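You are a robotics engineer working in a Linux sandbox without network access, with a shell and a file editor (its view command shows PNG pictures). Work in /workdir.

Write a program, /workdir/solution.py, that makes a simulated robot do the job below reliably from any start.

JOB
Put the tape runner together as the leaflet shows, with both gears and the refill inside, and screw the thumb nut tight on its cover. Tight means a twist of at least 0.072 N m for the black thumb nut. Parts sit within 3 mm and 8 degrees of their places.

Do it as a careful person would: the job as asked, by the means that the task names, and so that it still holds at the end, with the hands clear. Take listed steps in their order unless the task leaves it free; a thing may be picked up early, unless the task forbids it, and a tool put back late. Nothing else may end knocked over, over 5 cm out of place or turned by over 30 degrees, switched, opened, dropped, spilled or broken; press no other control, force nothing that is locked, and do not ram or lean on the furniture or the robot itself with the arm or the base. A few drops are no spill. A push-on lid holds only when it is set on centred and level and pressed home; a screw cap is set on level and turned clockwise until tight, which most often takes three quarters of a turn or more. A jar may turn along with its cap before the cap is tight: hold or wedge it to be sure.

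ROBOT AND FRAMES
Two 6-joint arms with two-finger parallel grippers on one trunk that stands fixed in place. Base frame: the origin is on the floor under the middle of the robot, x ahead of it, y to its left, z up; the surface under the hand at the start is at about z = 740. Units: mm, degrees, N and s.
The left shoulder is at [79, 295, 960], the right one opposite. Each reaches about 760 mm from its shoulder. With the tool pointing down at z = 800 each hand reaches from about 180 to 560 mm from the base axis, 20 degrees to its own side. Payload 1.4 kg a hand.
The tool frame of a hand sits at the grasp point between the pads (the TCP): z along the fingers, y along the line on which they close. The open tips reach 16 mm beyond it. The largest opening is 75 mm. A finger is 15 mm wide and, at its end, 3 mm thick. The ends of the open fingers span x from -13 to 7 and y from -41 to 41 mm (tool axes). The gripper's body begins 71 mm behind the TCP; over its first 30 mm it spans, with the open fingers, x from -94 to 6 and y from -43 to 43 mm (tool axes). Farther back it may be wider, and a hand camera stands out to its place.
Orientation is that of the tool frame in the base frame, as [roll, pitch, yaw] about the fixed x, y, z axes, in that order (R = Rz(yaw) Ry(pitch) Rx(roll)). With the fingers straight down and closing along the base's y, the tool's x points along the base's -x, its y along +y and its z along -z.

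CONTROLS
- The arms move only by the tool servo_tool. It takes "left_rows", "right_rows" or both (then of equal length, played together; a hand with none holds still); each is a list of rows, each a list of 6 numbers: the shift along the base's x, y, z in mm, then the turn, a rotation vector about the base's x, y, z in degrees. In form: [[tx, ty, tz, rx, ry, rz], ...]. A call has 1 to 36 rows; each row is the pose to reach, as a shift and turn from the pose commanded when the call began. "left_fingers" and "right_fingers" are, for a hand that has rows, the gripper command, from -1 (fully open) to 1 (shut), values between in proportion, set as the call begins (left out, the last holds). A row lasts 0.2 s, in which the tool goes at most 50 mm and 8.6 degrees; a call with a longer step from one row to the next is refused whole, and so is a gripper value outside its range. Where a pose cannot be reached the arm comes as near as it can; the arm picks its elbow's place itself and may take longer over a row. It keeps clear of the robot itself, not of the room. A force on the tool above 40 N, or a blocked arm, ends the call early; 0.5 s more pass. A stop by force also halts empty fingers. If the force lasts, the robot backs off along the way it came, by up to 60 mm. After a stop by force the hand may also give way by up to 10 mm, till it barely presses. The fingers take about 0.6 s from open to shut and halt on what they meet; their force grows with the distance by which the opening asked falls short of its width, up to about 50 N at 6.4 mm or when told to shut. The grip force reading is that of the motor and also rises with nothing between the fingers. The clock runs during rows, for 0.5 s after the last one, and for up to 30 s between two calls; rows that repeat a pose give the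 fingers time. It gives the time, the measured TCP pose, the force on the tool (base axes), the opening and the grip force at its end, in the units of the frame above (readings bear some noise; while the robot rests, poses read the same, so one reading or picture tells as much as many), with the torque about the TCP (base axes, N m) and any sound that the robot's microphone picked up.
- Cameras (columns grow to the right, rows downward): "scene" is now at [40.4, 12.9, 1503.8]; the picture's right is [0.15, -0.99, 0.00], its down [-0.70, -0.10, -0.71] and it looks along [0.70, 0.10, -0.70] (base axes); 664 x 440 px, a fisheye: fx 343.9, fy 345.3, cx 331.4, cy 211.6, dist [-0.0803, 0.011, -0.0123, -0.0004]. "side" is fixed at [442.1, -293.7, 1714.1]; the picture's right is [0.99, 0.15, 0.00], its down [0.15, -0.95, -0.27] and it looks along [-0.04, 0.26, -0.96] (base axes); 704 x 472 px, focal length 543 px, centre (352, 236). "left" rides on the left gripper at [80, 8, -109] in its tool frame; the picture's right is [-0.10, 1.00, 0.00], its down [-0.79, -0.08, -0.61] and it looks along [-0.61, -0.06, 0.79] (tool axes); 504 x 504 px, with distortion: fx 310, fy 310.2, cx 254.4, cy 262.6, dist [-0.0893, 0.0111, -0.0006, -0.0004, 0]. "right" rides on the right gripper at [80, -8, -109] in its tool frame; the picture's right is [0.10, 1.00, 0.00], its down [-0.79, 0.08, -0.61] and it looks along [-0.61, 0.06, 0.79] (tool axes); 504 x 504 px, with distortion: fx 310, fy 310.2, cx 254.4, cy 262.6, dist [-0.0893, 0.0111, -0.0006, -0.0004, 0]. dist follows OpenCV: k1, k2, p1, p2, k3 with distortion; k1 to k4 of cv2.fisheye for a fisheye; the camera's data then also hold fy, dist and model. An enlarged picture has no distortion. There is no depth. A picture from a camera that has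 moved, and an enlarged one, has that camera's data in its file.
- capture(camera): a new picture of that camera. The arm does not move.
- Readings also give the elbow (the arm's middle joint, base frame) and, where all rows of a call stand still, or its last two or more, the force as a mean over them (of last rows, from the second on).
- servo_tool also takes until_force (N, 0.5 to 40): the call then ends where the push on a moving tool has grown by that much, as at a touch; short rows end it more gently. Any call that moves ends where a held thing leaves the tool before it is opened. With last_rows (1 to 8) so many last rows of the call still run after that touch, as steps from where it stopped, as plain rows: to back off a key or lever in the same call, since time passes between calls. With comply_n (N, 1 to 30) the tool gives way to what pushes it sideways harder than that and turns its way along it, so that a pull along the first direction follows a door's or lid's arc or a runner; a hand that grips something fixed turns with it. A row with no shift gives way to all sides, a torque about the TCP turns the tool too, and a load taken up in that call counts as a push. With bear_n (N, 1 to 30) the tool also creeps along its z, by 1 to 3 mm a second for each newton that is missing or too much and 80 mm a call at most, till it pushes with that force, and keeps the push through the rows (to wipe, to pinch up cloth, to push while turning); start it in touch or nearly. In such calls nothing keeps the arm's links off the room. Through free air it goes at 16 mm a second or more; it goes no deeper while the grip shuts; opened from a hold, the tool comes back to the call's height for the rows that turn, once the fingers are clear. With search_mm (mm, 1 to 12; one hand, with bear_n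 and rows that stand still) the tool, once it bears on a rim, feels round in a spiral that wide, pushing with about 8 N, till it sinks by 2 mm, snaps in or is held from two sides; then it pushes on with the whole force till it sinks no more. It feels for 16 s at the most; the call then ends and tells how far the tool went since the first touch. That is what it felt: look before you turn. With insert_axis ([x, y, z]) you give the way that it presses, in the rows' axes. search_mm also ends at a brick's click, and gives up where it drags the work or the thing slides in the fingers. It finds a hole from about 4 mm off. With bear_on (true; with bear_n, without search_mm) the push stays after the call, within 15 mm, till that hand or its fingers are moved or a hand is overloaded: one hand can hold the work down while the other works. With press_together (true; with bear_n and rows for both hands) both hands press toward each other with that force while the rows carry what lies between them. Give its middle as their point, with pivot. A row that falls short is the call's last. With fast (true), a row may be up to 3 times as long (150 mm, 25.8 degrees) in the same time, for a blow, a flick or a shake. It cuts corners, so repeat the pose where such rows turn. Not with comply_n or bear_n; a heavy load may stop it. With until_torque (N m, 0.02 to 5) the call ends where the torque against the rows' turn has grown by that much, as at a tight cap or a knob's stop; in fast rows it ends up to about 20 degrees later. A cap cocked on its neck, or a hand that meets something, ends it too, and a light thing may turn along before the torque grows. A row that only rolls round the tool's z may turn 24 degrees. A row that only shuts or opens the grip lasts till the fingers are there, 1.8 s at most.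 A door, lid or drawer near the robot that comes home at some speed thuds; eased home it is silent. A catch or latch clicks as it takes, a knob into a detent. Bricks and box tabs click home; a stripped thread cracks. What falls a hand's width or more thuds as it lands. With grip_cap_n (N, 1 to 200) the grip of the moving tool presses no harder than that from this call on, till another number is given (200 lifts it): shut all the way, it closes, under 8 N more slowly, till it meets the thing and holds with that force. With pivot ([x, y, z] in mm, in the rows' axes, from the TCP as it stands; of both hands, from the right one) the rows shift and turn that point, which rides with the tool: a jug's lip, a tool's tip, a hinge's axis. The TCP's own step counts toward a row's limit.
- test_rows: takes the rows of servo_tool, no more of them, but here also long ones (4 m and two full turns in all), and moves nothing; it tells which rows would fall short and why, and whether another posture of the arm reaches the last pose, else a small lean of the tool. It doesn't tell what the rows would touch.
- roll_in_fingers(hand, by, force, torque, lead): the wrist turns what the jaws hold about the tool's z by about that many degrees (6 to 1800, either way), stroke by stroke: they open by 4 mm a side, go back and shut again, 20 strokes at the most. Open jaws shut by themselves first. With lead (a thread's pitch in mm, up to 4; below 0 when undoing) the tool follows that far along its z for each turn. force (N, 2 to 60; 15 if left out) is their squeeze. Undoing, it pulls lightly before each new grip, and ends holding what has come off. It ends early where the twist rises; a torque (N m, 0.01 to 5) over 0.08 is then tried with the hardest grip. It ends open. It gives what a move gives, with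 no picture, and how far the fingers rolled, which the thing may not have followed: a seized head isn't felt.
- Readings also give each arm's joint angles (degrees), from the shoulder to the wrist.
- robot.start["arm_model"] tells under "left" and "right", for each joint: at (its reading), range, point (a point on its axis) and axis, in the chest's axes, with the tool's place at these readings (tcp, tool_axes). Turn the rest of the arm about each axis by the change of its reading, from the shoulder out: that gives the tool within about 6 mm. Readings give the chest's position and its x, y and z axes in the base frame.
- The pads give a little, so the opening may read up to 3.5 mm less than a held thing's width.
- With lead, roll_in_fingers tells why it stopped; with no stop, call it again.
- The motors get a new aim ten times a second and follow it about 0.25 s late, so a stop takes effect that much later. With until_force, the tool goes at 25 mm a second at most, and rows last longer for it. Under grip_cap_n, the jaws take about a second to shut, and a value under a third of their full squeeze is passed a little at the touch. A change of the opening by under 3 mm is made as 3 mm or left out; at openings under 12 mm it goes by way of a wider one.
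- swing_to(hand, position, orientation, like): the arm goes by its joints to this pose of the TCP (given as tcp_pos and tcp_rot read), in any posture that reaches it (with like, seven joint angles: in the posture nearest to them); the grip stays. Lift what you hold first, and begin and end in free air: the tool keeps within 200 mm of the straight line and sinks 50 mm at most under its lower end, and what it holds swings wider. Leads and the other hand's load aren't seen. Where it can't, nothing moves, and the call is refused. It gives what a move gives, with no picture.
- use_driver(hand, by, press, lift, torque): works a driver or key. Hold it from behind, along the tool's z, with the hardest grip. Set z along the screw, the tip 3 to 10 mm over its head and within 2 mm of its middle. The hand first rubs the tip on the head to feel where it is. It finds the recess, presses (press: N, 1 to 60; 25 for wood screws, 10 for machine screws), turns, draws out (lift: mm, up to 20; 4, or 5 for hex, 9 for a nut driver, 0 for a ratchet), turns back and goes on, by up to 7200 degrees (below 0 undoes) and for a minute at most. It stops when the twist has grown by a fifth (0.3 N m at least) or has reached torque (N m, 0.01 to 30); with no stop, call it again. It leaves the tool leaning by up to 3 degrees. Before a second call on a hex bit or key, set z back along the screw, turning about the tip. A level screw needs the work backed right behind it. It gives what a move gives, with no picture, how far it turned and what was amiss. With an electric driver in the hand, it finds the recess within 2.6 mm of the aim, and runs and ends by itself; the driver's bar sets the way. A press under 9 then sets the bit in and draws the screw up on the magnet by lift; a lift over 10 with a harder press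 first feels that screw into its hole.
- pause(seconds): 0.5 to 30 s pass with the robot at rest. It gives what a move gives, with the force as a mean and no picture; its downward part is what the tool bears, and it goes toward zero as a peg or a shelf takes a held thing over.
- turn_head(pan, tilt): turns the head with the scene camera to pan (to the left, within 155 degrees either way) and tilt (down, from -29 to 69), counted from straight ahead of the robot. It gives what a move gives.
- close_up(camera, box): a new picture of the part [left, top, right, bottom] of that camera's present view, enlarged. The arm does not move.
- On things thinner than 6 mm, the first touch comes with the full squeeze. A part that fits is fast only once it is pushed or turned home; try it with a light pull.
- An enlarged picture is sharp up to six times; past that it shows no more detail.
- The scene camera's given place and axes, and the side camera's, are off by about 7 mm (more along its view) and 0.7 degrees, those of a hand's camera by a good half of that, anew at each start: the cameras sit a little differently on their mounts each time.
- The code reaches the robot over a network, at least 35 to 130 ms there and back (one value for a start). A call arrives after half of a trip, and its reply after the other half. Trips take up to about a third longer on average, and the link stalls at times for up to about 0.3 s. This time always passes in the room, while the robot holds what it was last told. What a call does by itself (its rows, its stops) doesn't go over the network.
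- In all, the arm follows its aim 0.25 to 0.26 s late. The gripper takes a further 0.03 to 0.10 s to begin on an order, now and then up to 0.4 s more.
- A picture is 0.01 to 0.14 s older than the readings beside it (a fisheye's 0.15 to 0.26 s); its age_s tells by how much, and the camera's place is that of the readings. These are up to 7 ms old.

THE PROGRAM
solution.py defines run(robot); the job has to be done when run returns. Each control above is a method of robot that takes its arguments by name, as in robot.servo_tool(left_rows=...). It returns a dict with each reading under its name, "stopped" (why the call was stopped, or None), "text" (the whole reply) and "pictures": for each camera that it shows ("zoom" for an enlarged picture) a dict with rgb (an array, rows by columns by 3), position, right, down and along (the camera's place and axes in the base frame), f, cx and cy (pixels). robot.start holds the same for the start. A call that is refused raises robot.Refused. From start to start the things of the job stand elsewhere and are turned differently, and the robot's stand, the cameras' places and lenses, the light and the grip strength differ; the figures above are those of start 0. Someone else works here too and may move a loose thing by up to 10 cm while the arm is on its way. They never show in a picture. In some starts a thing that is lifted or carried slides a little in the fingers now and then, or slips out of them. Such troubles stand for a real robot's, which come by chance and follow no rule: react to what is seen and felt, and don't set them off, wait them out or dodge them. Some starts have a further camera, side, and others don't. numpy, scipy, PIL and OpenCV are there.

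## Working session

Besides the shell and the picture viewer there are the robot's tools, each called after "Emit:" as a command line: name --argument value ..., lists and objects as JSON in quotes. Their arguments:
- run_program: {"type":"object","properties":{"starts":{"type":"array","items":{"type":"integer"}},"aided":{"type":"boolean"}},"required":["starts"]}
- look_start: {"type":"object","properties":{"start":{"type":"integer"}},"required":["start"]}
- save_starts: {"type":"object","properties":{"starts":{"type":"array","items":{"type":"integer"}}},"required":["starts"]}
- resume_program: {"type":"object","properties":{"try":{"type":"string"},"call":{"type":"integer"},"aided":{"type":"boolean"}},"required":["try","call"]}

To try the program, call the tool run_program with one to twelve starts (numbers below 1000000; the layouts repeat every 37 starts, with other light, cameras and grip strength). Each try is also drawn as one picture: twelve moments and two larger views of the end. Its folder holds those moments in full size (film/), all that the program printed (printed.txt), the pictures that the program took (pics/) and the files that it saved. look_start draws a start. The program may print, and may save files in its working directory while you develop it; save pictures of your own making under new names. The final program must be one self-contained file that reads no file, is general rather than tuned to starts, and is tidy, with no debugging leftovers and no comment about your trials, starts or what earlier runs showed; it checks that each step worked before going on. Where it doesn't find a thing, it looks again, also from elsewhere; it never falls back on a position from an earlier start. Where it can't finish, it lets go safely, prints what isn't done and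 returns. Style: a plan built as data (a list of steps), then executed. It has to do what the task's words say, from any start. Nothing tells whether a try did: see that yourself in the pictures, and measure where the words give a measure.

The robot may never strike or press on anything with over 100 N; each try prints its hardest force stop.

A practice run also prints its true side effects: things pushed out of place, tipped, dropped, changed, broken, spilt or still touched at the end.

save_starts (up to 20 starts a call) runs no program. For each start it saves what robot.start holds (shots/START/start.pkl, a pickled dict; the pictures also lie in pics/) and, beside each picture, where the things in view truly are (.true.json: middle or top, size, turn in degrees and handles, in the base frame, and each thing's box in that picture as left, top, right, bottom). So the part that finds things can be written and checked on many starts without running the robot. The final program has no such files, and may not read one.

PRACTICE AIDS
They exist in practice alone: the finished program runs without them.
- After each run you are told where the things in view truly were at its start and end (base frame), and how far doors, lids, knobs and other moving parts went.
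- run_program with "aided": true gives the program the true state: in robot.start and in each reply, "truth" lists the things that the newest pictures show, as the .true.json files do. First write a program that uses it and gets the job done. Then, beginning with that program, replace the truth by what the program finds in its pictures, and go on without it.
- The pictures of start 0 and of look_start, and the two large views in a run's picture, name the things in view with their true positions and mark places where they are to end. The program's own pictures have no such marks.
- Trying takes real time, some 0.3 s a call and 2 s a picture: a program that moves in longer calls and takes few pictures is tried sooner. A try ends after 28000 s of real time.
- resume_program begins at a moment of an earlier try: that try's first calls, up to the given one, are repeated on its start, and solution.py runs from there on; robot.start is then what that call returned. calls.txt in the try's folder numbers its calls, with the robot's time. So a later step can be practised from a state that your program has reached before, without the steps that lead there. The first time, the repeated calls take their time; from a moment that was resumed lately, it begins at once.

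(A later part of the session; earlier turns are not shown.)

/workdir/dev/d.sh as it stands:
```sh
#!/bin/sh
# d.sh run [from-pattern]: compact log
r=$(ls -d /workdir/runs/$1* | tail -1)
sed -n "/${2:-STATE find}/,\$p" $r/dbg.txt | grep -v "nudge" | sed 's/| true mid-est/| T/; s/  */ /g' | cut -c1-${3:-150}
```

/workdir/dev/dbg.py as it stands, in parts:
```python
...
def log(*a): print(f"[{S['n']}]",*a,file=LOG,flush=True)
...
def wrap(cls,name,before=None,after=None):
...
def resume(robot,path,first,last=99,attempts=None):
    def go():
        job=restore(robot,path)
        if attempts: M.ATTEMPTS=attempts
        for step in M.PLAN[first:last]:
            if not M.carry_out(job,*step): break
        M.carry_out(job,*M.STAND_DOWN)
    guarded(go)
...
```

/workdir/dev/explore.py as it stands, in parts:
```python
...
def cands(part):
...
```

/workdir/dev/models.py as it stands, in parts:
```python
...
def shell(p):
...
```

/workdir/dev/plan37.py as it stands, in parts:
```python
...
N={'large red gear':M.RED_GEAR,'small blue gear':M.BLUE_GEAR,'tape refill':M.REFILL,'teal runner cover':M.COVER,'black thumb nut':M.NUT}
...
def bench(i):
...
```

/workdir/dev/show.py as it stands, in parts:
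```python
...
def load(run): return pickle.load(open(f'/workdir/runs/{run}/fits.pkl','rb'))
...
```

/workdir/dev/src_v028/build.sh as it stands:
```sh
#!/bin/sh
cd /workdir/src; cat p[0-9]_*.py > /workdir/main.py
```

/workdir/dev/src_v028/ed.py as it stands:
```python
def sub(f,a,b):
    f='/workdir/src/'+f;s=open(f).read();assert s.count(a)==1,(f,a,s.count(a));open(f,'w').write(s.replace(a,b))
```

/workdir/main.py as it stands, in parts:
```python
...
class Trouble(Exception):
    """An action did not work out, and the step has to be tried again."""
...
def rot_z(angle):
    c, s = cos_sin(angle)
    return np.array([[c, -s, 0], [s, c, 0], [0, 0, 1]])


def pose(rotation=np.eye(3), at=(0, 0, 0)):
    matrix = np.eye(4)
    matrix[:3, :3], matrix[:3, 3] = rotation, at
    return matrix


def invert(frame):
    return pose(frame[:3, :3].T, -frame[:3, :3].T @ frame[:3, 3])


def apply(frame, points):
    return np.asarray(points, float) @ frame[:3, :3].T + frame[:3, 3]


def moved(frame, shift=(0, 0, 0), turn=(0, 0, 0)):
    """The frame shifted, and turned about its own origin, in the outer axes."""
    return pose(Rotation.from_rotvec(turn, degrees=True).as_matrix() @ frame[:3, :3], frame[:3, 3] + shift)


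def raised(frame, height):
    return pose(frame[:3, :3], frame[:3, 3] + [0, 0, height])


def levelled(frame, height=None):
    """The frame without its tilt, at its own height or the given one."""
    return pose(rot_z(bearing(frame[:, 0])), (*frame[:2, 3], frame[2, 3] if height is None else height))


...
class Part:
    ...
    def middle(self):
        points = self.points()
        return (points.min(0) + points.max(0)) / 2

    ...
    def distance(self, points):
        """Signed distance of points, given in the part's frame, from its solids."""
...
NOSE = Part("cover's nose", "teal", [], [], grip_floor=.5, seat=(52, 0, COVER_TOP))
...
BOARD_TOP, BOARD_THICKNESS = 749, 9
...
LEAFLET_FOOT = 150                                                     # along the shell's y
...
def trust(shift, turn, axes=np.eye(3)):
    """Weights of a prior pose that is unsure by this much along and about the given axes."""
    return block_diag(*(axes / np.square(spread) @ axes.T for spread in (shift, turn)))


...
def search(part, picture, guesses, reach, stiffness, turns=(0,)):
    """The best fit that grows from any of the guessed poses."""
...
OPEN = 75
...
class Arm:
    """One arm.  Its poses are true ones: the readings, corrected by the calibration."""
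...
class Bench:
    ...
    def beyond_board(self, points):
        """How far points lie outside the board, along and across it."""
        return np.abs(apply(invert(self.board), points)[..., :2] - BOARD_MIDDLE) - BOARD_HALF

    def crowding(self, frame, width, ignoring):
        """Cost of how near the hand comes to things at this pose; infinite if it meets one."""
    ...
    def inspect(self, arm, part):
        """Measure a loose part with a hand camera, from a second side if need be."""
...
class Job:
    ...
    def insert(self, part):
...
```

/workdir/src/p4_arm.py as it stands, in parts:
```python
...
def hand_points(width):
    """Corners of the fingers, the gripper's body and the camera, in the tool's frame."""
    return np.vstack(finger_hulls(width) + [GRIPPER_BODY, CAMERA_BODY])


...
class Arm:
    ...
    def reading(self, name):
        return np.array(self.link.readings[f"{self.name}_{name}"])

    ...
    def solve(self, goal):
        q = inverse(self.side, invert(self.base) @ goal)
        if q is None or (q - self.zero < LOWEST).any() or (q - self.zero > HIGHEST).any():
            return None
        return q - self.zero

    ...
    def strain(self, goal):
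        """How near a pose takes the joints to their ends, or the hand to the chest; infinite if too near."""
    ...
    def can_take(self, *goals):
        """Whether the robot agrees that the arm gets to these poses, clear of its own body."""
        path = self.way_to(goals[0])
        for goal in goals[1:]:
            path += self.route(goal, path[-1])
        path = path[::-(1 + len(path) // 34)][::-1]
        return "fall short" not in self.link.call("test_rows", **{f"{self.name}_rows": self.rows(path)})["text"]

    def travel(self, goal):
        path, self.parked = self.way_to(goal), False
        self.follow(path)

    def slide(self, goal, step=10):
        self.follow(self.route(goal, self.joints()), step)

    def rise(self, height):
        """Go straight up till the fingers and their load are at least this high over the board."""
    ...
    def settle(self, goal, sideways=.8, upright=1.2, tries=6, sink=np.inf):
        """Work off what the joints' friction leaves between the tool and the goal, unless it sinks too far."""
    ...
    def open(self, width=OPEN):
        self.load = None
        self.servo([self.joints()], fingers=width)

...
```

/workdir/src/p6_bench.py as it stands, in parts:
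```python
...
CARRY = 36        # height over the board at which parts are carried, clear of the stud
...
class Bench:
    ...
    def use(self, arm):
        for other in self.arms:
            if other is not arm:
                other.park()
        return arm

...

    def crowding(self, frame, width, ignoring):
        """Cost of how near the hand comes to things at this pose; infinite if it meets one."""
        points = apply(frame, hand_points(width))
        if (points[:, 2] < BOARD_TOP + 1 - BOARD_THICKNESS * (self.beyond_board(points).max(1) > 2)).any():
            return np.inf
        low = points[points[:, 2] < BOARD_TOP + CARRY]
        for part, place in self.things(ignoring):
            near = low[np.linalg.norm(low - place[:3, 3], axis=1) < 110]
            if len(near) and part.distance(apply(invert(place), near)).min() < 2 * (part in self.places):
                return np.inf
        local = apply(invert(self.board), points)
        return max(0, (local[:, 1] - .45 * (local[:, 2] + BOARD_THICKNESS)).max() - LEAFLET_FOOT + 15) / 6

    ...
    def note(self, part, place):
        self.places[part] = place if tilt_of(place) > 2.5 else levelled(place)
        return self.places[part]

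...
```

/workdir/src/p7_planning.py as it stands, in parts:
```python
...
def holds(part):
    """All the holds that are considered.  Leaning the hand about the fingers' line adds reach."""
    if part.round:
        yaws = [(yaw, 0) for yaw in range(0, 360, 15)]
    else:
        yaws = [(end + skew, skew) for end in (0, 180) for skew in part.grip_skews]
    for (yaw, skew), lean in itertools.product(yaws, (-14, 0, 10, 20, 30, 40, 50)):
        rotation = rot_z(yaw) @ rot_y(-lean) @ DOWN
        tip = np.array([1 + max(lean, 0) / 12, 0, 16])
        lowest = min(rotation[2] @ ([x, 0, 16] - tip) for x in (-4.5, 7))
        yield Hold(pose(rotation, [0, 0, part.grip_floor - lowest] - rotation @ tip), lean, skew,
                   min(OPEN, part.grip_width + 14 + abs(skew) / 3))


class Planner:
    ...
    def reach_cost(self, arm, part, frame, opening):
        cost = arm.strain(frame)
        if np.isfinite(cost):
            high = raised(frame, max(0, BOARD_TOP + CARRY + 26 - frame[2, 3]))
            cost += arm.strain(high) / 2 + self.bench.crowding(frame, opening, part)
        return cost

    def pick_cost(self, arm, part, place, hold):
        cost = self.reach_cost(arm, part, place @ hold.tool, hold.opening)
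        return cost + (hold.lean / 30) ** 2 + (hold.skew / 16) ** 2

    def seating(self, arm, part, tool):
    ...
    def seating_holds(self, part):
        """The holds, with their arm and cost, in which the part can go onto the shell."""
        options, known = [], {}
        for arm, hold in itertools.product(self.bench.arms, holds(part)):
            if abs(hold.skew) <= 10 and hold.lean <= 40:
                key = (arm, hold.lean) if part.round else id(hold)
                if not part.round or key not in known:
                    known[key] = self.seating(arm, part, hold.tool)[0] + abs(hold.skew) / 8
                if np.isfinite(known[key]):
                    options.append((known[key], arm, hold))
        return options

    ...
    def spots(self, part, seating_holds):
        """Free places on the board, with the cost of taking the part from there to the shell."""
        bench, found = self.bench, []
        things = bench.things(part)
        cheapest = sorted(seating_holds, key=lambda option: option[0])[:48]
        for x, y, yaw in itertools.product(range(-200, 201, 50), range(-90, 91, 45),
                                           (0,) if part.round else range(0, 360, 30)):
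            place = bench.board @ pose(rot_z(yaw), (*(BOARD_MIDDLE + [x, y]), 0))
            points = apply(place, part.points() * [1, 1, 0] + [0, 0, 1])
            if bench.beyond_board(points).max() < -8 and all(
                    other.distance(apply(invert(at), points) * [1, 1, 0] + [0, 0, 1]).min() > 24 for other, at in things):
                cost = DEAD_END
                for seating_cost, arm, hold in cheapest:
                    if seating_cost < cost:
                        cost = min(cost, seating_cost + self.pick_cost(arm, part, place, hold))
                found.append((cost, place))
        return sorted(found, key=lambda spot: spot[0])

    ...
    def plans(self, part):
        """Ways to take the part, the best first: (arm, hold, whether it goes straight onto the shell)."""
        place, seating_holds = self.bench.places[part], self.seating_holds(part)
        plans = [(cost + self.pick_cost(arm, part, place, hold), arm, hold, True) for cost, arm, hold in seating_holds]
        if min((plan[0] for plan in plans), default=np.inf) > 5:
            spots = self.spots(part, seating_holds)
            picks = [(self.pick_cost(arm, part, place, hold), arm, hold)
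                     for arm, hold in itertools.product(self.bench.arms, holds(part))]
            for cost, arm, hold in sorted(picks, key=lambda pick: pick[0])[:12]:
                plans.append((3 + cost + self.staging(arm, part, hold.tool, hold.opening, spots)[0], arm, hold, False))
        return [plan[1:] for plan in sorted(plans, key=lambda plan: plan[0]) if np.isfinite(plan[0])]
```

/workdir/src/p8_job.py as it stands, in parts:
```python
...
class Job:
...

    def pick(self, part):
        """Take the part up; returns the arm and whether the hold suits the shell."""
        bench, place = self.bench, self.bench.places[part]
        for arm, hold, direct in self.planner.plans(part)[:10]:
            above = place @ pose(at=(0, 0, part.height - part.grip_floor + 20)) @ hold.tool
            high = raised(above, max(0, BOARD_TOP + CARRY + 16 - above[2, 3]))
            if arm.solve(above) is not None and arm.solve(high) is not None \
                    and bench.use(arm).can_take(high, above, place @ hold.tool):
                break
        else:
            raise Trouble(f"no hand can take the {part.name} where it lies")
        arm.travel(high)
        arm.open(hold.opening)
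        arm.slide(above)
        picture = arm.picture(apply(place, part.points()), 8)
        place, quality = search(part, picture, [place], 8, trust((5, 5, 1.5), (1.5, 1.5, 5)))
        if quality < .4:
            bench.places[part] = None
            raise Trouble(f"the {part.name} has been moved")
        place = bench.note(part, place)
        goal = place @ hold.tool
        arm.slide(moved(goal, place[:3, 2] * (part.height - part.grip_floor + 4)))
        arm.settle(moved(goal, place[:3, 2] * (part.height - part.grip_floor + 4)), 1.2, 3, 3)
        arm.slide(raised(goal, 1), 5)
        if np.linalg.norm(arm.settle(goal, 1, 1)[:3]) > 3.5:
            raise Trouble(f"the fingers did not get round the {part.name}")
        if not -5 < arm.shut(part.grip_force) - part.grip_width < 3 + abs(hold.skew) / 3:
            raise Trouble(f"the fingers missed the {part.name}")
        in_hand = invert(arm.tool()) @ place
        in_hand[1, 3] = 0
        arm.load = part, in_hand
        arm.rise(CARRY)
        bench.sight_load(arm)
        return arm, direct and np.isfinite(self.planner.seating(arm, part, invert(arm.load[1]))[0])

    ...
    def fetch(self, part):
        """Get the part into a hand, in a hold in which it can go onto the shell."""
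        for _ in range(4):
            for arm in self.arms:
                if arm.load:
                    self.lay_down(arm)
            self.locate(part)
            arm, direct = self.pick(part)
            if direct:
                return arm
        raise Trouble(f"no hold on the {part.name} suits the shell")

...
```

```bash
cd /workdir; cat > dev/explore2.py <<'E'
import sys;sys.path.insert(0,'/workdir/dev')
exec(open('/workdir/dev/explore.py').read().split('for i,p in')[0])
job=bench(25);b=job.bench;p=M.REFILL;print(b.places[p].round(2))
for arm in job.arms:
    for key,tool,op in cands(p):
        F=b.places[p]@tool;s=arm.strain(F)
        if np.isfinite(s):
            pts=M.apply(F,M.hand_points(op));bad=pts[:,2]-(M.BOARD_TOP+1-9*(b.beyond_board(pts).max(1)>2))
            k=bad.argmin();print(arm.name,key,round(s,1),b.crowding(F,op,p),'worst',bad[k].round(1),M.hand_points(op)[k])
E
python3 dev/explore2.py
```

```text
[[  0.1  -0.9   0.4 632.3]
 [  1.    0.1   0.  158.3]
 [ -0.    0.4   0.9 746.2]
 [  0.    0.    0.    1. ]]
left (86.3, 0, 15, -28, -30) 14.6 inf worst -4.8 [-4.5 16.1 16. ]
left (86.3, 0, 30, -40, -30) 1.5 inf worst -5.4 [-4.5 18.6 16. ]
left (86.3, 0, 30, -28, -30) 4.3 inf worst -5.1 [-4.5 18.6 16. ]
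left (86.3, 0, 30, -14, -30) 15.4 inf worst -4.8 [-4.5 18.6 16. ]
left (86.3, 0, -30, 30, -30) 10.8 inf worst -5.5 [ 7.  18.6 16. ]
left (86.3, 0, -30, 40, -30) 0.1 inf worst -5.8 [ 7.  18.6 16. ]
left (86.3, 0, -30, 48, -30) 0.0 inf worst -5.9 [ 7.  18.6 16. ]
left (86.3, 0, -45, 30, -30) 12.8 inf worst -6.9 [ 7.  21.1 16. ]
left (86.3, 0, -45, 40, -30) 0.0 inf worst -7.2 [ 7.  21.1 16. ]
left (86.3, 0, -45, 48, -15) 11.1 inf worst -2.1 [ 7.  18.1 16. ]
left (86.3, 0, -45, 48, -30) 0.0 inf worst -7.4 [ 7.  21.1 16. ]
left (86.3, 0, -60, 40, -30) 0.0 inf worst -9.3 [ 7.  23.6 16. ]
left (86.3, 0, -60, 48, -15) 0.1 inf worst -3.9 [ 7.  23.6 16. ]
left (86.3, 0, -60, 48, -30) 0.0 inf worst -9.6 [ 7.  23.6 16. ]
left (86.3, 180, 15, 40, 30) 7.8 inf worst -4.9 [  7.  -16.1  16. ]
left (86.3, 180, 15, 48, 30) 2.3 inf worst -4.9 [  7.  -16.1  16. ]
left (86.3, 180, 30, 30, 30) 6.8 inf worst -5.3 [  7.  -18.6  16. ]
left (86.3, 180, 30, 40, 30) 0.0 inf worst -5.5 [  7.  -18.6  16. ]
left (86.3, 180, 30, 48, 30) 0.0 inf worst -5.6 [  7.  -18.6  16. ]
left (86.3, 180, -30, -40, 30) 0.1 inf worst -5.6 [ -4.5 -18.6  16. ]
left (86.3, 180, -30, -28, 30) 0.4 inf worst -5.3 [ -4.5 -18.6  16. ]
left (86.3, 180, -30, -14, 30) 2.8 inf worst -5.0 [ -4.5 -18.6  16. ]
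left (86.3, 180, 45, 40, 30) 0.0 inf worst -6.7 [  7.  -21.1  16. ]
left (86.3, 180, 45, 48, 15) 1.0 inf worst -1.6 [  7.  -18.1  16. ]
left (86.3, 180, 45, 48, 30) 0.0 inf worst -6.9 [  7.  -21.1  16. ]
left (86.3, 180, 60, 40, 30) 0.0 inf worst -8.7 [  7.  -23.6  16. ]
left (86.3, 180, 60, 48, 15) 0.0 inf worst -3.1 [  7.  -23.6  16. ]
left (86.3, 180, 60, 48, 30) 0.0 inf worst -8.9 [  7.  -23.6  16. ]
```

Emit:
look_start --start 25

```text
time_s: 0.0
left_tcp_pos: [299.0, 145.9, 990.0]
left_tcp_rot: [-179.9, -0.6, -179.9]
left_ft_force: [-0.6, 0.3, 0.1]
left_moment: [0.01, -0.02, -0.01]
left_width: 75.0
left_gripper_force: 0.1
left_joint angles: [28.4, 11.4, 0.0, 89.8, 79.3, 89.7, 28.5]
left_elbow: [124.0, 266.3, 1218.9]
right_tcp_pos: [301.1, -142.5, 1023.5]
right_tcp_rot: [179.9, -0.4, 180.0]
right_ft_force: [0.0, -1.1, -0.2]
right_moment: [0.03, 0.02, -0.01]
right_width: 75.0
right_gripper_force: 0.1
right_joint angles: [28.8, 12.9, 0.0, 80.3, 87.0, 89.7, 28.7]
right_elbow: [128.9, -262.0, 1216.9]
chest position: [-0.0, -0.0, 960.2]
chest axes: [[1.0, 0.0, 0.0], [0.0, 1.0, 0.0], [0.0, 0.0, 1.0]]
head pan, tilt: [20.6, 67.7]
pictures: runs/035_start25/pics/000_scene.png, runs/035_start25/pics/000_right.png, runs/035_start25/pics/000_left.png, runs/035_start25/pics/000_side.png
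```

View /workdir/runs/035_start25/pics/000_side.png

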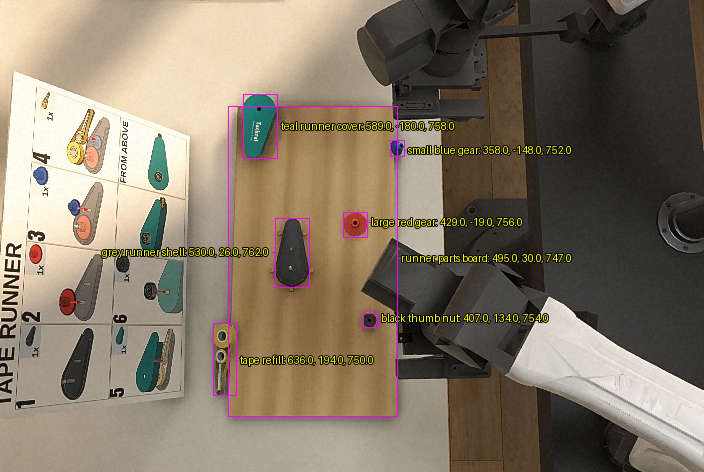

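```bash
cd /workdir; python3 - <<'E'
import pickle,numpy as np
st=pickle.load(open('shots/0/start.pkl','rb'))
for j in st['arm_model']['left']['joints'] if 'joints' in st['arm_model']['left'] else st['arm_model']['left']: print(j)
import json
for t in json.load(open('shots/25/pics/000_side.true.json'))['things']: print(t['name'],t['centre'],t['size'],t['yaw'],t['tilt'])
E
python3 dev/show.py 034_start14 sight_load,refill inspect,refill pick,refill
```

```text
at
range
point
axis
slides
tcp
tool_axes
large red gear [429.0, -19.0, 756.0] [37.0, 37.0, 14.0] 34.0 0
small blue gear [358.0, -148.0, 752.0] [23.0, 23.0, 14.0] 125.0 36
tape refill [636.0, 194.0, 750.0] [109.0, 38.0, 10.0] 87.0 24
teal runner cover [589.0, -180.0, 758.0] [110.0, 54.0, 18.0] 83.0 0
black thumb nut [407.0, 134.0, 754.0] [22.0, 22.0, 10.0] -178.0 0
runner parts board [495.0, 30.0, 747.0] [500.0, 260.0, 15.0] -90.0 0
grey runner shell [530.0, 26.0, 762.0] [110.0, 54.0, 27.0] -90.0 0
```

View /workdir/v/f.png

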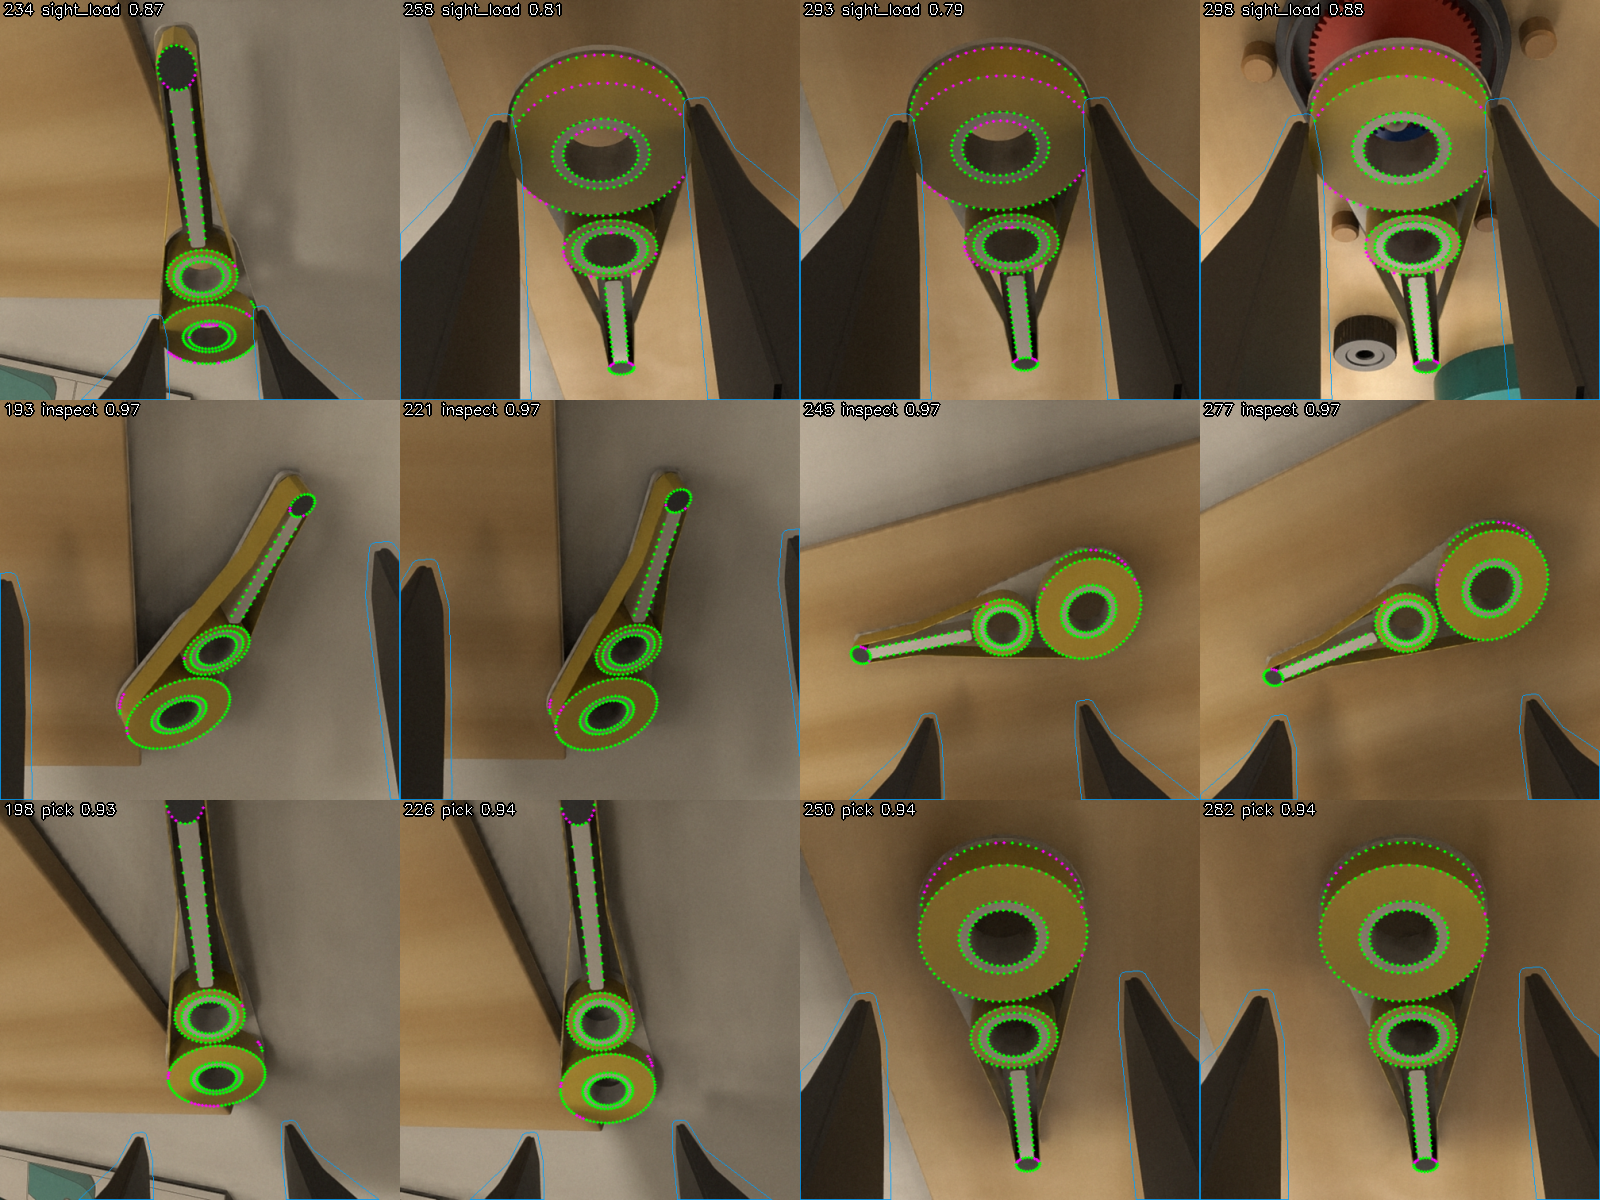

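```bash
cd /workdir; cp -r src dev/src_v034; cd src; python3 - <<'E'
from ed import sub
sub('p7_planning.py','itertools.product(yaws, (-14, 0, 10, 20, 30, 40, 50))','itertools.product(yaws, (-40, -28, -14, 0, 10, 20, 30, 40, 50))')
sub('p7_planning.py','''        return cost + (hold.lean / 30) ** 2 + (hold.skew / 16) ** 2
''','''        return cost + (hold.lean / (30 if hold.lean > -20 else 20)) ** 2 + (hold.skew / 16) ** 2

    def picks(self, part, place):
        """All ways to take the part from this place, the cheapest first: (cost, arm, hold)."""
        return sorted(((self.pick_cost(arm, part, place, hold), arm, hold)
                       for arm, hold in itertools.product(self.bench.arms, holds(part))), key=lambda pick: pick[0])
''')
sub('p7_planning.py','if abs(hold.skew) <= 10 and hold.lean <= 40:','if abs(hold.skew) <= 10 and -20 < hold.lean <= 40:')
sub('p7_planning.py','''        bench, found = self.bench, []
        things = bench.things(part)
''','''        bench, found = self.bench, []
''')
sub('p7_planning.py','''            points = apply(place, part.points() * [1, 1, 0] + [0, 0, 1])
            if bench.beyond_board(points).max() < -8 and all(
                    other.distance(apply(invert(at), points) * [1, 1, 0] + [0, 0, 1]).min() > 24 for other, at in things):
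''','''            if bench.beyond_board(apply(place, part.points())).max() < -8 and bench.room_round(part, place) > 24:
''')
sub('p7_planning.py','''            picks = [(self.pick_cost(arm, part, place, hold), arm, hold)
                     for arm, hold in itertools.product(self.bench.arms, holds(part))]
            for cost, arm, hold in sorted(picks, key=lambda pick: pick[0])[:12]:
''','''            for cost, arm, hold in self.picks(part, place)[:12]:
''')
sub('p7_planning.py','''        return [plan[1:] for plan in sorted(plans, key=lambda plan: plan[0]) if np.isfinite(plan[0])]
''','''        return [plan[1:] for plan in sorted(plans, key=lambda plan: plan[0]) if np.isfinite(plan[0])]

    def drag_end(self, part, shift):
        """Where the part lies once it is drawn by this shift; None if something is in its way."""
        bench, place = self.bench, self.bench.places[part]
        path = [moved(levelled(place, BOARD_TOP), share * shift) for share in (.4, .7, 1)]
        points = np.array([apply(frame, part.points()) for frame in path])
        if min(bench.room_round(part, frame) for frame in path) < min(8, bench.room_round(part, place)) \\
                or apply(invert(bench.board), points)[..., 1].max() > LEAFLET_FOOT:
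            return None
        if bench.beyond_board(points).max(-1).min() > 0:
            return raised(path[-1], -BOARD_THICKNESS)
        is_up = apply(place, part.points() * [1, 1, 0])[:, 2].max() > BOARD_TOP - 3
        return path[-1] if is_up and bench.beyond_board(apply(path[-1], [[0, 0, 0], part.middle()])).max() < -15 else None

    def drags(self, part):
        """Ways to draw the part by its top to where it can be taken, the best first: (arm, hold, shift)."""
        place, ends, drags = self.bench.places[part], [], []
        for heading, length in itertools.product(range(0, 360, 30), (15, 35, 60, 90)):
            shift = rot_z(heading) @ [length, 0, 0]
            end = self.drag_end(part, shift)
            if end is not None:
                ends.append((self.picks(part, end)[2][0] + length / 30, shift))
        for cost, shift in sorted(ends, key=lambda end: end[0])[:3]:
            spot = apply(place, [0, 0, part.height] + .4 * part.radius * shift / np.linalg.norm(shift) @ place[:3, :3])
            for touching, arm, hold in self.picks(TOUCH, pose(at=spot), part)[:12]:
                touch = pose(at=spot) @ hold.tool
                drags.append((cost + touching + self.reach_cost(arm, part, moved(touch, shift), 0), arm,
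                              replace(hold, tool=invert(place) @ touch), shift))
        return [drag[1:] for drag in sorted(drags, key=lambda drag: drag[0]) if np.isfinite(drag[0])]
''')
sub('p7_planning.py','''            for touching, arm, hold in self.picks(TOUCH, pose(at=spot), part)[:12]:
                touch = pose(at=spot) @ hold.tool
                drags.append((cost + touching + self.reach_cost(arm, part, moved(touch, shift), 0), arm,
                              replace(hold, tool=invert(place) @ touch), shift))
''','''            for arm, hold in itertools.product(self.bench.arms, holds(NOSE)):
                touch = replace(hold, tool=invert(place) @ pose(at=spot) @ hold.tool, opening=0)
                effort = sum(self.pick_cost(arm, part, moved(place, share * shift), touch) for share in (0, 1))
                drags.append((cost + effort, arm, touch, shift))
''')
sub('p6_bench.py','''    def crowding(self, frame, width, ignoring):''','''    def room_round(self, part, place):
        """How far a part at this place is from the nearest other thing, seen from above."""
        points = apply(place, part.points())
        return min(other.distance(apply(invert(at), points) * [1, 1, 0] + [0, 0, 1]).min()
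                   for other, at in self.things(part))

    def crowding(self, frame, width, ignoring):''')
sub('p8_job.py','''    def pick(self, part):
        """Take the part up; returns the arm and whether the hold suits the shell."""
        bench, place = self.bench, self.bench.places[part]
        for arm, hold, direct in self.planner.plans(part)[:10]:
            above = place @ pose(at=(0, 0, part.height - part.grip_floor + 20)) @ hold.tool
            high = raised(above, max(0, BOARD_TOP + CARRY + 16 - above[2, 3]))
            if arm.solve(above) is not None and arm.solve(high) is not None \\
                    and bench.use(arm).can_take(high, above, place @ hold.tool):
                break
        else:
            raise Trouble(f"no hand can take the {part.name} where it lies")
        arm.travel(high)
        arm.open(hold.opening)
        arm.slide(above)
        picture = arm.picture(apply(place, part.points()), 8)
        place, quality = search(part, picture, [place], 8, trust((5, 5, 1.5), (1.5, 1.5, 5)))
        if quality < .4:
            bench.places[part] = None
            raise Trouble(f"the {part.name} has been moved")
        place = bench.note(part, place)
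        goal = place @ hold.tool
''','''    def approach(self, part, ways):
        """Bring a hand over the part and look at it again; returns the first of these ways that allows it, or None."""
        bench, place = self.bench, self.bench.places[part]
        for arm, hold, purpose in ways[:10]:
            above = moved(place @ hold.tool, place[:3, 2] * (20 + (part.height - part.grip_floor) * (hold.opening > 0)))
            high = raised(above, max(0, BOARD_TOP + CARRY + 16 - above[2, 3]))
            if arm.solve(above) is not None and arm.solve(high) is not None \\
                    and bench.use(arm).can_take(high, above, place @ hold.tool):
                break
        else:
            return None
        arm.travel(high)
        arm.open(hold.opening or OPEN)
        arm.slide(above)
        picture = arm.picture(apply(place, part.points()), 8)
        place, quality = search(part, picture, [place], 8, trust((5, 5, 1.5), (1.5, 1.5, 5)))
        if quality < .4:
            bench.places[part] = None
            raise Trouble(f"the {part.name} has been moved")
        bench.note(part, place)
        return arm, hold, purpose

    def drag(self, part):
        """Set the shut fingers on a part that no hand can take, and draw it to a better place."""
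        way = self.approach(part, self.planner.drags(part))
        if way is None:
            raise Trouble(f"no hand gets at the {part.name} where it lies")
        arm, hold, shift = way
        touch, self.bench.places[part] = self.bench.places[part] @ hold.tool, None
        arm.open(0)
        arm.slide(raised(touch, 6))
        arm.settle(raised(touch, 6), 1.5, 3, 3)
        arm.slide(raised(touch, -10), 4)
        arm.slide(moved(arm.tool(), shift), 4)
        arm.slide(raised(arm.tool(), 25), 5)
        arm.rise(CARRY)
        arm.open()

    def pick(self, part, arm, hold, direct):
        """Take the part up; true if the hold suits the shell."""
        bench, place = self.bench, self.bench.places[part]
        goal = place @ hold.tool
''')
sub('p8_job.py','''        return arm, direct and np.isfinite''','''        return direct and np.isfinite''')
sub('p8_job.py','''            arm, direct = self.pick(part)
            if direct:
                return arm
''','''            way = self.approach(part, self.planner.plans(part))
            if way is None:
                self.drag(part)
            elif self.pick(part, *way):
                return way[0]
''')
sub('p8_job.py','''        for _ in range(4):
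            for arm in self.arms:
                if arm.load:''','''        for _ in range(6):
            for arm in self.arms:
                if arm.load:''')
E
sh build.sh; cd ..; cat > dev/drag37.py <<'E'
import sys;sys.path.insert(0,'/workdir/dev')
from plan37 import *
for i,p in ((1,M.REFILL),(3,M.COVER),(9,M.BLUE_GEAR),(18,M.COVER),(18,M.REFILL),(19,M.COVER),(25,M.REFILL),(5,M.COVER)):
    job=bench(i);b=job.bench
    for q in N.values():
        if q is p: break
        b.fitted.append(q);del b.places[q]
    t=time.time();pl=job.planner.plans(p);t1=time.time();d=job.planner.drags(p)
    print(i,p.name,len(pl),[(a.name,h.lean,h.skew) for a,h,_ in pl[:1]],len(d),[(a.name,h.lean,s,round(job.planner.picks(p,job.planner.drag_end(p,s))[0][0],1)) for a,h,s in d[:1]],round(t1-t),round(time.time()-t1))
E
python3 dev/drag37.py
```

```text
1 refill 0 [] 139 [('left', 0, array([ 7.5, 13. ,  0. ]), np.float64(4.0))] 1 1
3 cover 1 [('right', 50, -42)] 46 [('right', 40, array([-77.9, -45. ,   0. ]), np.float64(1.1))] 1 1
9 blue gear 12 [('right', -28, 0)] 396 [('left', 0, array([35.,  0.,  0.]), np.float64(0.0))] 0 3
18 cover 0 [] 48 [('right', 40, array([-77.9, -45. ,   0. ]), np.float64(0.8))] 0 1
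18 refill 2 [('left', 40, 40)] 0 [] 1 0
19 cover 0 [] 70 [('right', 30, array([-52., -30.,   0.]), np.float64(1.3))] 1 1
25 refill 0 [] 75 [('left', 30, array([-90.,   0.,   0.]), np.float64(0.0))] 0 1
5 cover 4 [('left', 50, 25)] 116 [('left', 30, array([-30.3,  17.5,   0. ]), np.float64(1.0))] 1 1
```

```bash
cd /workdir; sed -n '1,3p;219,223p' runs/034_start3/calls.txt | cut -c1-140; ls runs/034_start3 | head -20
```

```text
1 3.8 s servo_tool
2 6.8 s servo_tool
3 8.0 s turn_head
219 273.9 s servo_tool
220 273.9 s close_up
221 274.2 s close_up
222 276.4 s servo_tool
223 280.5 s servo_tool
calls.txt
dbg.txt
film
film.png
fits.pkl
pics
printed.txt
solution.py
state_119.pkl
state_178.pkl
state_221.pkl
state_62.pkl
```

```bash
cd /workdir; cat >> dev/dbg.py <<'E'
def auto(robot,runs,steps=1,attempts=3):
    """Resume from whichever saved state of these runs has the robot's present time."""
    import glob
    found=[]
    for r in runs:
        for d in glob.glob(f'/workdir/runs/{r}*'):
            if not os.path.exists(d+'/calls.txt'): continue
            times={int(l.split()[0]):float(l.split()[1]) for l in open(d+'/calls.txt') if l[0].isdigit()}
            for f in glob.glob(d+'/state_*.pkl'):
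                n=int(f.split('_')[-1][:-4])
                if n in times: found.append((abs(times[n]-robot.start['time_s']),f))
    f=min(found)[1];st=pickle.load(open(f,'rb'));first=1+len(st['fitted'])
    log('RESUME',f,min(found)[0]);resume(robot,f,first,first+steps,attempts)
wrap(M.Planner,'drags',after=lambda r,s,p:log('  drags',len(r),[(a.name,h.lean,d) for a,h,d in r[:1]]))
_sl=M.Arm.slide
def slide(s,*a,**k):
    r=_sl(s,*a,**k)
    if inspect.stack()[1].function=='drag': log('   slide',s.tool()[:3,3],'aim',a[0][:3,3],s.reading('ft_force'))
    return r
M.Arm.slide=slide
E
cat > solution.py <<'E'
import sys; sys.path.insert(0,'/workdir/dev')
from dbg import *
def run(robot): auto(robot,['034'])
E
```

```text
(no output)
```

Emit:
resume_program --try "034_start3" --call 221 --aided true

```text
start 3: the program ran to its end; ended at 1067 s after 499 calls; force stops 0; side effects: none; picture: runs/036_start3/film.png
truly, at the start (base frame, mm): large red gear middle [411.0, 149.0, 756.0], turned -66.0 degrees; small blue gear middle [369.0, -105.0, 756.0], turned 102.0 degrees; tape refill middle [544.0, 303.0, 752.0], turned 99.0 degrees; teal runner cover middle [637.0, -47.0, 755.0], turned -97.0 degrees; black thumb nut middle [427.0, 4.0, 754.0], turned 170.0 degrees; runner parts board middle [495.0, 30.0, 747.0], turned -90.0 degrees; grey runner shell middle [530.0, 26.0, 762.0], turned -90.0 degrees; foam sticker f middle [640.0, -473.0, 754.0], turned -90.0 degrees; red foam heart middle [637.0, -539.0, 754.0], turned -90.0 degrees; foam sticker o middle [640.0, -605.0, 754.0], turned -90.0 degrees
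truly, at the end (base frame, mm): large red gear middle [530.0, 55.0, 758.0], turned -25.0 degrees; small blue gear middle [530.0, 24.0, 758.0], turned 74.0 degrees; tape refill middle [530.0, 19.0, 760.0], turned -91.0 degrees; teal runner cover middle [645.0, -50.0, 754.0], turned -104.0 degrees; black thumb nut middle [446.0, -86.0, 754.0], turned 166.0 degrees; foam sticker f middle [640.0, -473.0, 754.0], turned -90.0 degrees; red foam heart middle [637.0, -539.0, 754.0], turned -90.0 degrees; foam sticker o middle [640.0, -605.0, 754.0], turned -90.0 degrees
Trying to put the cover on: no hold on the cover suits the shell.
Trying to put the cover on: no hold on the cover suits the shell.
Trying to put the cover on: no hold on the cover suits the shell.
```

Emit:
resume_program --try "034_start25" --call 168 --aided true

```text
start 25: the program ran to its end; ended at 311 s after 73 calls; force stops 0; side effects: none; picture: runs/037_start25/film.png
truly, at the start (base frame, mm): large red gear middle [429.0, -19.0, 756.0], turned 34.0 degrees; small blue gear middle [358.0, -148.0, 752.0], turned 125.0 degrees; tape refill middle [636.0, 194.0, 750.0], turned 87.0 degrees; teal runner cover middle [589.0, -180.0, 758.0], turned 83.0 degrees; black thumb nut middle [407.0, 134.0, 754.0], turned -178.0 degrees; runner parts board middle [495.0, 30.0, 747.0], turned -90.0 degrees; grey runner shell middle [530.0, 26.0, 762.0], turned -90.0 degrees
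truly, at the end (base frame, mm): large red gear middle [530.0, 53.0, 758.0], turned 2.0 degrees; small blue gear middle [530.0, 23.0, 758.0], turned -109.0 degrees; tape refill middle [531.0, 18.0, 760.0], turned -90.0 degrees; teal runner cover middle [589.0, -180.0, 758.0], turned 83.0 degrees; black thumb nut middle [407.0, 134.0, 754.0], turned -178.0 degrees; foam sticker f middle [640.0, -473.0, 754.0], turned -90.0 degrees; red foam heart middle [637.0, -539.0, 754.0], turned -90.0 degrees; foam sticker o middle [640.0, -605.0, 754.0], turned -90.0 degrees
Trying to put the refill over both hubs: the left arm fell short.
```

Emit:
resume_program --try "034_start9" --call 123 --aided true

```text
start 9: the program ran to its end; ended at 289 s after 90 calls; force stops 0; side effects: none; picture: runs/038_start9/film.png
truly, at the start (base frame, mm): large red gear middle [297.0, -158.0, 756.0], turned 176.0 degrees; small blue gear middle [256.0, -74.0, 752.0], turned -66.0 degrees; tape refill middle [501.0, 165.0, 754.0], turned 172.0 degrees; teal runner cover middle [455.0, -287.0, 758.0], turned -176.0 degrees; black thumb nut middle [347.0, -144.0, 754.0], turned -109.0 degrees; runner parts board middle [395.0, -70.0, 747.0], turned -90.0 degrees; grey runner shell middle [430.0, -74.0, 762.0], turned -90.0 degrees; tape runner leaflet middle [688.0, 44.0, 873.0], turned -91.0 degrees
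truly, at the end (base frame, mm): large red gear middle [431.0, -47.0, 758.0], turned -174.0 degrees; small blue gear middle [431.0, -78.0, 758.0], turned 84.0 degrees; tape refill middle [501.0, 165.0, 754.0], turned 172.0 degrees; teal runner cover middle [455.0, -287.0, 758.0], turned -176.0 degrees; black thumb nut middle [347.0, -144.0, 754.0], turned -109.0 degrees; foam sticker f middle [540.0, -573.0, 754.0], turned -90.0 degrees; red foam heart middle [537.0, -639.0, 754.0], turned -90.0 degrees; foam sticker o middle [540.0, -705.0, 754.0], turned -90.0 degrees; foam sticker p middle [618.0, -573.0, 754.0], turned -90.0 degrees; foam sticker c middle [618.0, -639.0, 754.0], turned -90.0 degrees; runner parts board middle [395.0, -70.0, 747.0], turned -90.0 degrees
```

```bash
cd /workdir; python3 dev/s.py 037; python3 dev/s.py 038; sh dev/d.sh 036 RESUME 170 | head -42; echo; sh dev/d.sh 037 RESUME 170 | head -40
```

```text
037_start25 [182]!the left arm fell short! pick-refill l28/30 w36.6 lower14T OK@239
      END 241 t=255
038_start9 pick-blue l-6/10 w10.7 laydown pick-blue r-46/0 w11.0 lower16T OK@211
      END 213 t=202
[0] RESUME /workdir/runs/034_start3/state_221.pkl 0.0
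[221] insert ['cover'] t=197
[221] fetch ['cover'] t=197
[221] locate ['cover'] t=197
[221] plans 0 []
[228] inspect cover q=0.98 [631.3 -32.3 746.8] yaw -98.2 tilt 12.3 | T [ 7.8 12.9 -1.2] yaw -97.0 tilt 12
[228] plans 0 []
[228] approach ['cover'] t=205
[228] drag ['cover'] t=205
[228] drags 41 [('right', 40, array([-77.9, -45. , 0. ]))]
[228] approach ['cover'] t=206
[233] approach cover q=0.92 [633.6 -31.6 746.8] yaw -97.9 tilt 12.0 | T [ 5.4 12.2 -1.1] yaw -97.0 tilt 12
[235] slide [621.7 -39.4 790.4] aim [621.9 -40.6 787.1] [0.1 1. 0.7]
[236] settle [ 0.1 -1.3 -2. -0. -0.1 -0.1]
[237] slide [627.4 -37.2 781.4] aim [621.9 -40.6 771.1] [-0.9 -0.5 1.6]
[239] slide [546.7 -84.8 777.4] aim [549.4 -82.2 781.4] [ 1.5 0.8 -1.2]
[240] slide [546.5 -85.4 801.8] aim [546.7 -84.8 802.4] [-0.1 0.2 -0.3]
[241] locate ['cover'] t=226
[249] identify cover q=0.99 [637.9 -34.4 749. ] yaw -103.6 tilt 11.1 | T [11. 12.2 -5.4] yaw -102.0 tilt 10
[250] identify thumb nut q=0.89 [440.2 -97.3 749. ] yaw -4.3 tilt 1.3 | T [ 5.7 11.2 0.6] yaw 166.0 tilt 0
[250] SURVEY ((0, 58),) []
[250] plans 0 []
[254] inspect cover q=0.98 [641.3 -35.3 745.5] yaw -103.0 tilt 10.1 | T [ 7.4 13.4 -1.5] yaw -102.0 tilt 10
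[254] plans 0 []
[254] approach ['cover'] t=239
[254] drag ['cover'] t=239
[254] drags 31 [('left', 50, array([-77.9, -45. , 0. ]))]
[254] approach ['cover'] t=240
[262] approach cover q=0.78 [641.3 -32.8 745.3] yaw -101.7 tilt 10.0 | T [ 6.8 11. -0.8] yaw -102.0 tilt 10
[264] slide [626.8 -37. 786.1] aim [626.5 -36.6 784.6] [ 0.7 -0.1 0.1]
[264] settle [-0.3 0.4 -1.4 0.3 -0. 0.4]
[265] slide [631.7 -41.1 779. ] aim [626.5 -36.6 768.6] [-0.8 1.4 1. ]
[267] slide [549.6 -83.4 770.5] aim [553.7 -86.1 779. ] [ 1.9 -2.2 -1.6]
[268] slide [549.9 -84.8 795.5] aim [549.6 -83.4 795.5] [ 2.1 -1.5 -0.2]
[270] locate ['cover'] t=268
[278] identify cover q=0.99 [638.1 -34.5 749. ] yaw -103.8 tilt 11.0 | T [10.8 12.3 -5.4] yaw -103.0 tilt 10
[279] identify thumb nut q=0.89 [440.2 -97.3 749. ] yaw -4.3 tilt 1.3 | T [ 5.7 11.2 0.6] yaw 166.0 tilt 0
[279] SURVEY ((0, 58),) []
[279] plans 0 []
[283] inspect cover q=0.98 [641.2 -35.5 745.5] yaw -103.4 tilt 10.2 | T [ 7.6 13.5 -1.5] yaw -103.0 tilt 10
[283] plans 0 []
[283] approach ['cover'] t=281

[0] RESUME /workdir/runs/034_start25/state_168.pkl 0.0
[168] insert ['refill'] t=142
[168] fetch ['refill'] t=142
[168] locate ['refill'] t=142
[168] plans 0 []
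[171] inspect refill q=0.91 [639.9 154.2 746.1] yaw 87.9 tilt 23.8 | T [-7.3 3.9 1.1] yaw 87.0 tilt 24
[171] plans 0 []
[171] approach ['refill'] t=145
[171] drag ['refill'] t=145
[171] drags 53 [('left', 30, array([-90., 0., 0.]))]
[171] approach ['refill'] t=146
[176] approach refill q=0.88 [640.9 154.5 746.3] yaw 87.7 tilt 24.3 | T [-8.4 3.6 1. ] yaw 87.0 tilt 24
[178] slide [633. 155.7 777.7] aim [633. 156.1 779.4] [-1.1 0.9 -0.3]
[178] settle [0. 0.5 1.6 0.2 0.2 0. ]
[179] slide [635.8 155.1 771.6] aim [633. 156.1 763.4] [-0.6 -0.3 1.1]
[181] slide [549.4 154.1 774. ] aim [545.8 155.1 771.6] [3.2 0.6 1.3]
[182] TROUBLE the left arm fell short
[182] recover [] t=180
[185] insert ['refill'] t=182
[185] fetch ['refill'] t=182
[185] locate ['refill'] t=182
[191] identify refill q=0.98 [544.8 152.5 749. ] yaw 27.4 tilt 0.7 | T [-7.6 6. 0.4] yaw 28.0 tilt 0
[192] identify cover q=0.98 [ 592.3 -211.2 749. ] yaw 84.0 tilt 1.2 | T [-6.3 3.7 -0.4] yaw 83.0 tilt 0
[193] identify thumb nut q=0.83 [414.6 128.2 749. ] yaw 8.8 tilt 0.8 | T [-7.6 5.9 0.6] yaw -178.0 tilt 0
[193] SURVEY ((0, 58),) []
[193] plans 7 [('left', 0, 30, 0, True), ('left', 10, 20, 10, True)]
[197] inspect refill q=0.97 [544.8 155.4 748.6] yaw 27.7 tilt 1.0 | T [-7.5 3. 0.4] yaw 28.0 tilt 0
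[197] plans 7 [('left', 0, 30, 0, True), ('left', 10, 20, 10, True)]
[197] approach ['refill'] t=195
[202] approach refill q=0.91 [545.3 154.9 748.4] yaw 27.9 tilt 0.5 | T [-8. 3.4 0.5] yaw 28.0 tilt 0
[202] pick ['refill', 'left'] t=199
[203] settle [-0.3 0.5 -2. -0.1 0. 0.2]
[206] settle [-0.6 0.8 0.3 0.1 0. -0.1]
[206] HOLD l28/30
[207] shut 36.6
[210] sight_load refill q=0.81 [543.4 155.4 789.7] yaw 28.0 tilt 0.8 | T [-8.1 3.9 0.6] yaw 28.0 tilt 1
[210] in hand [ 6. -0.3 20.3] up [-28.7 0. ] x -0.0
[210] line_up ['left'] t=207
[213] sight_shell shell q=0.65 [536.4 47.9 748.8] yaw -90.1 tilt 0.1 | T [-6.4 5. -0.3] yaw -90.0 tilt 0
[213] sight_shell shell q=0.65 [536.4 47.9 748.8] yaw -90.1 tilt 0.1 | T [-6.4 5. -0.3] yaw -90.0 tilt 0
```

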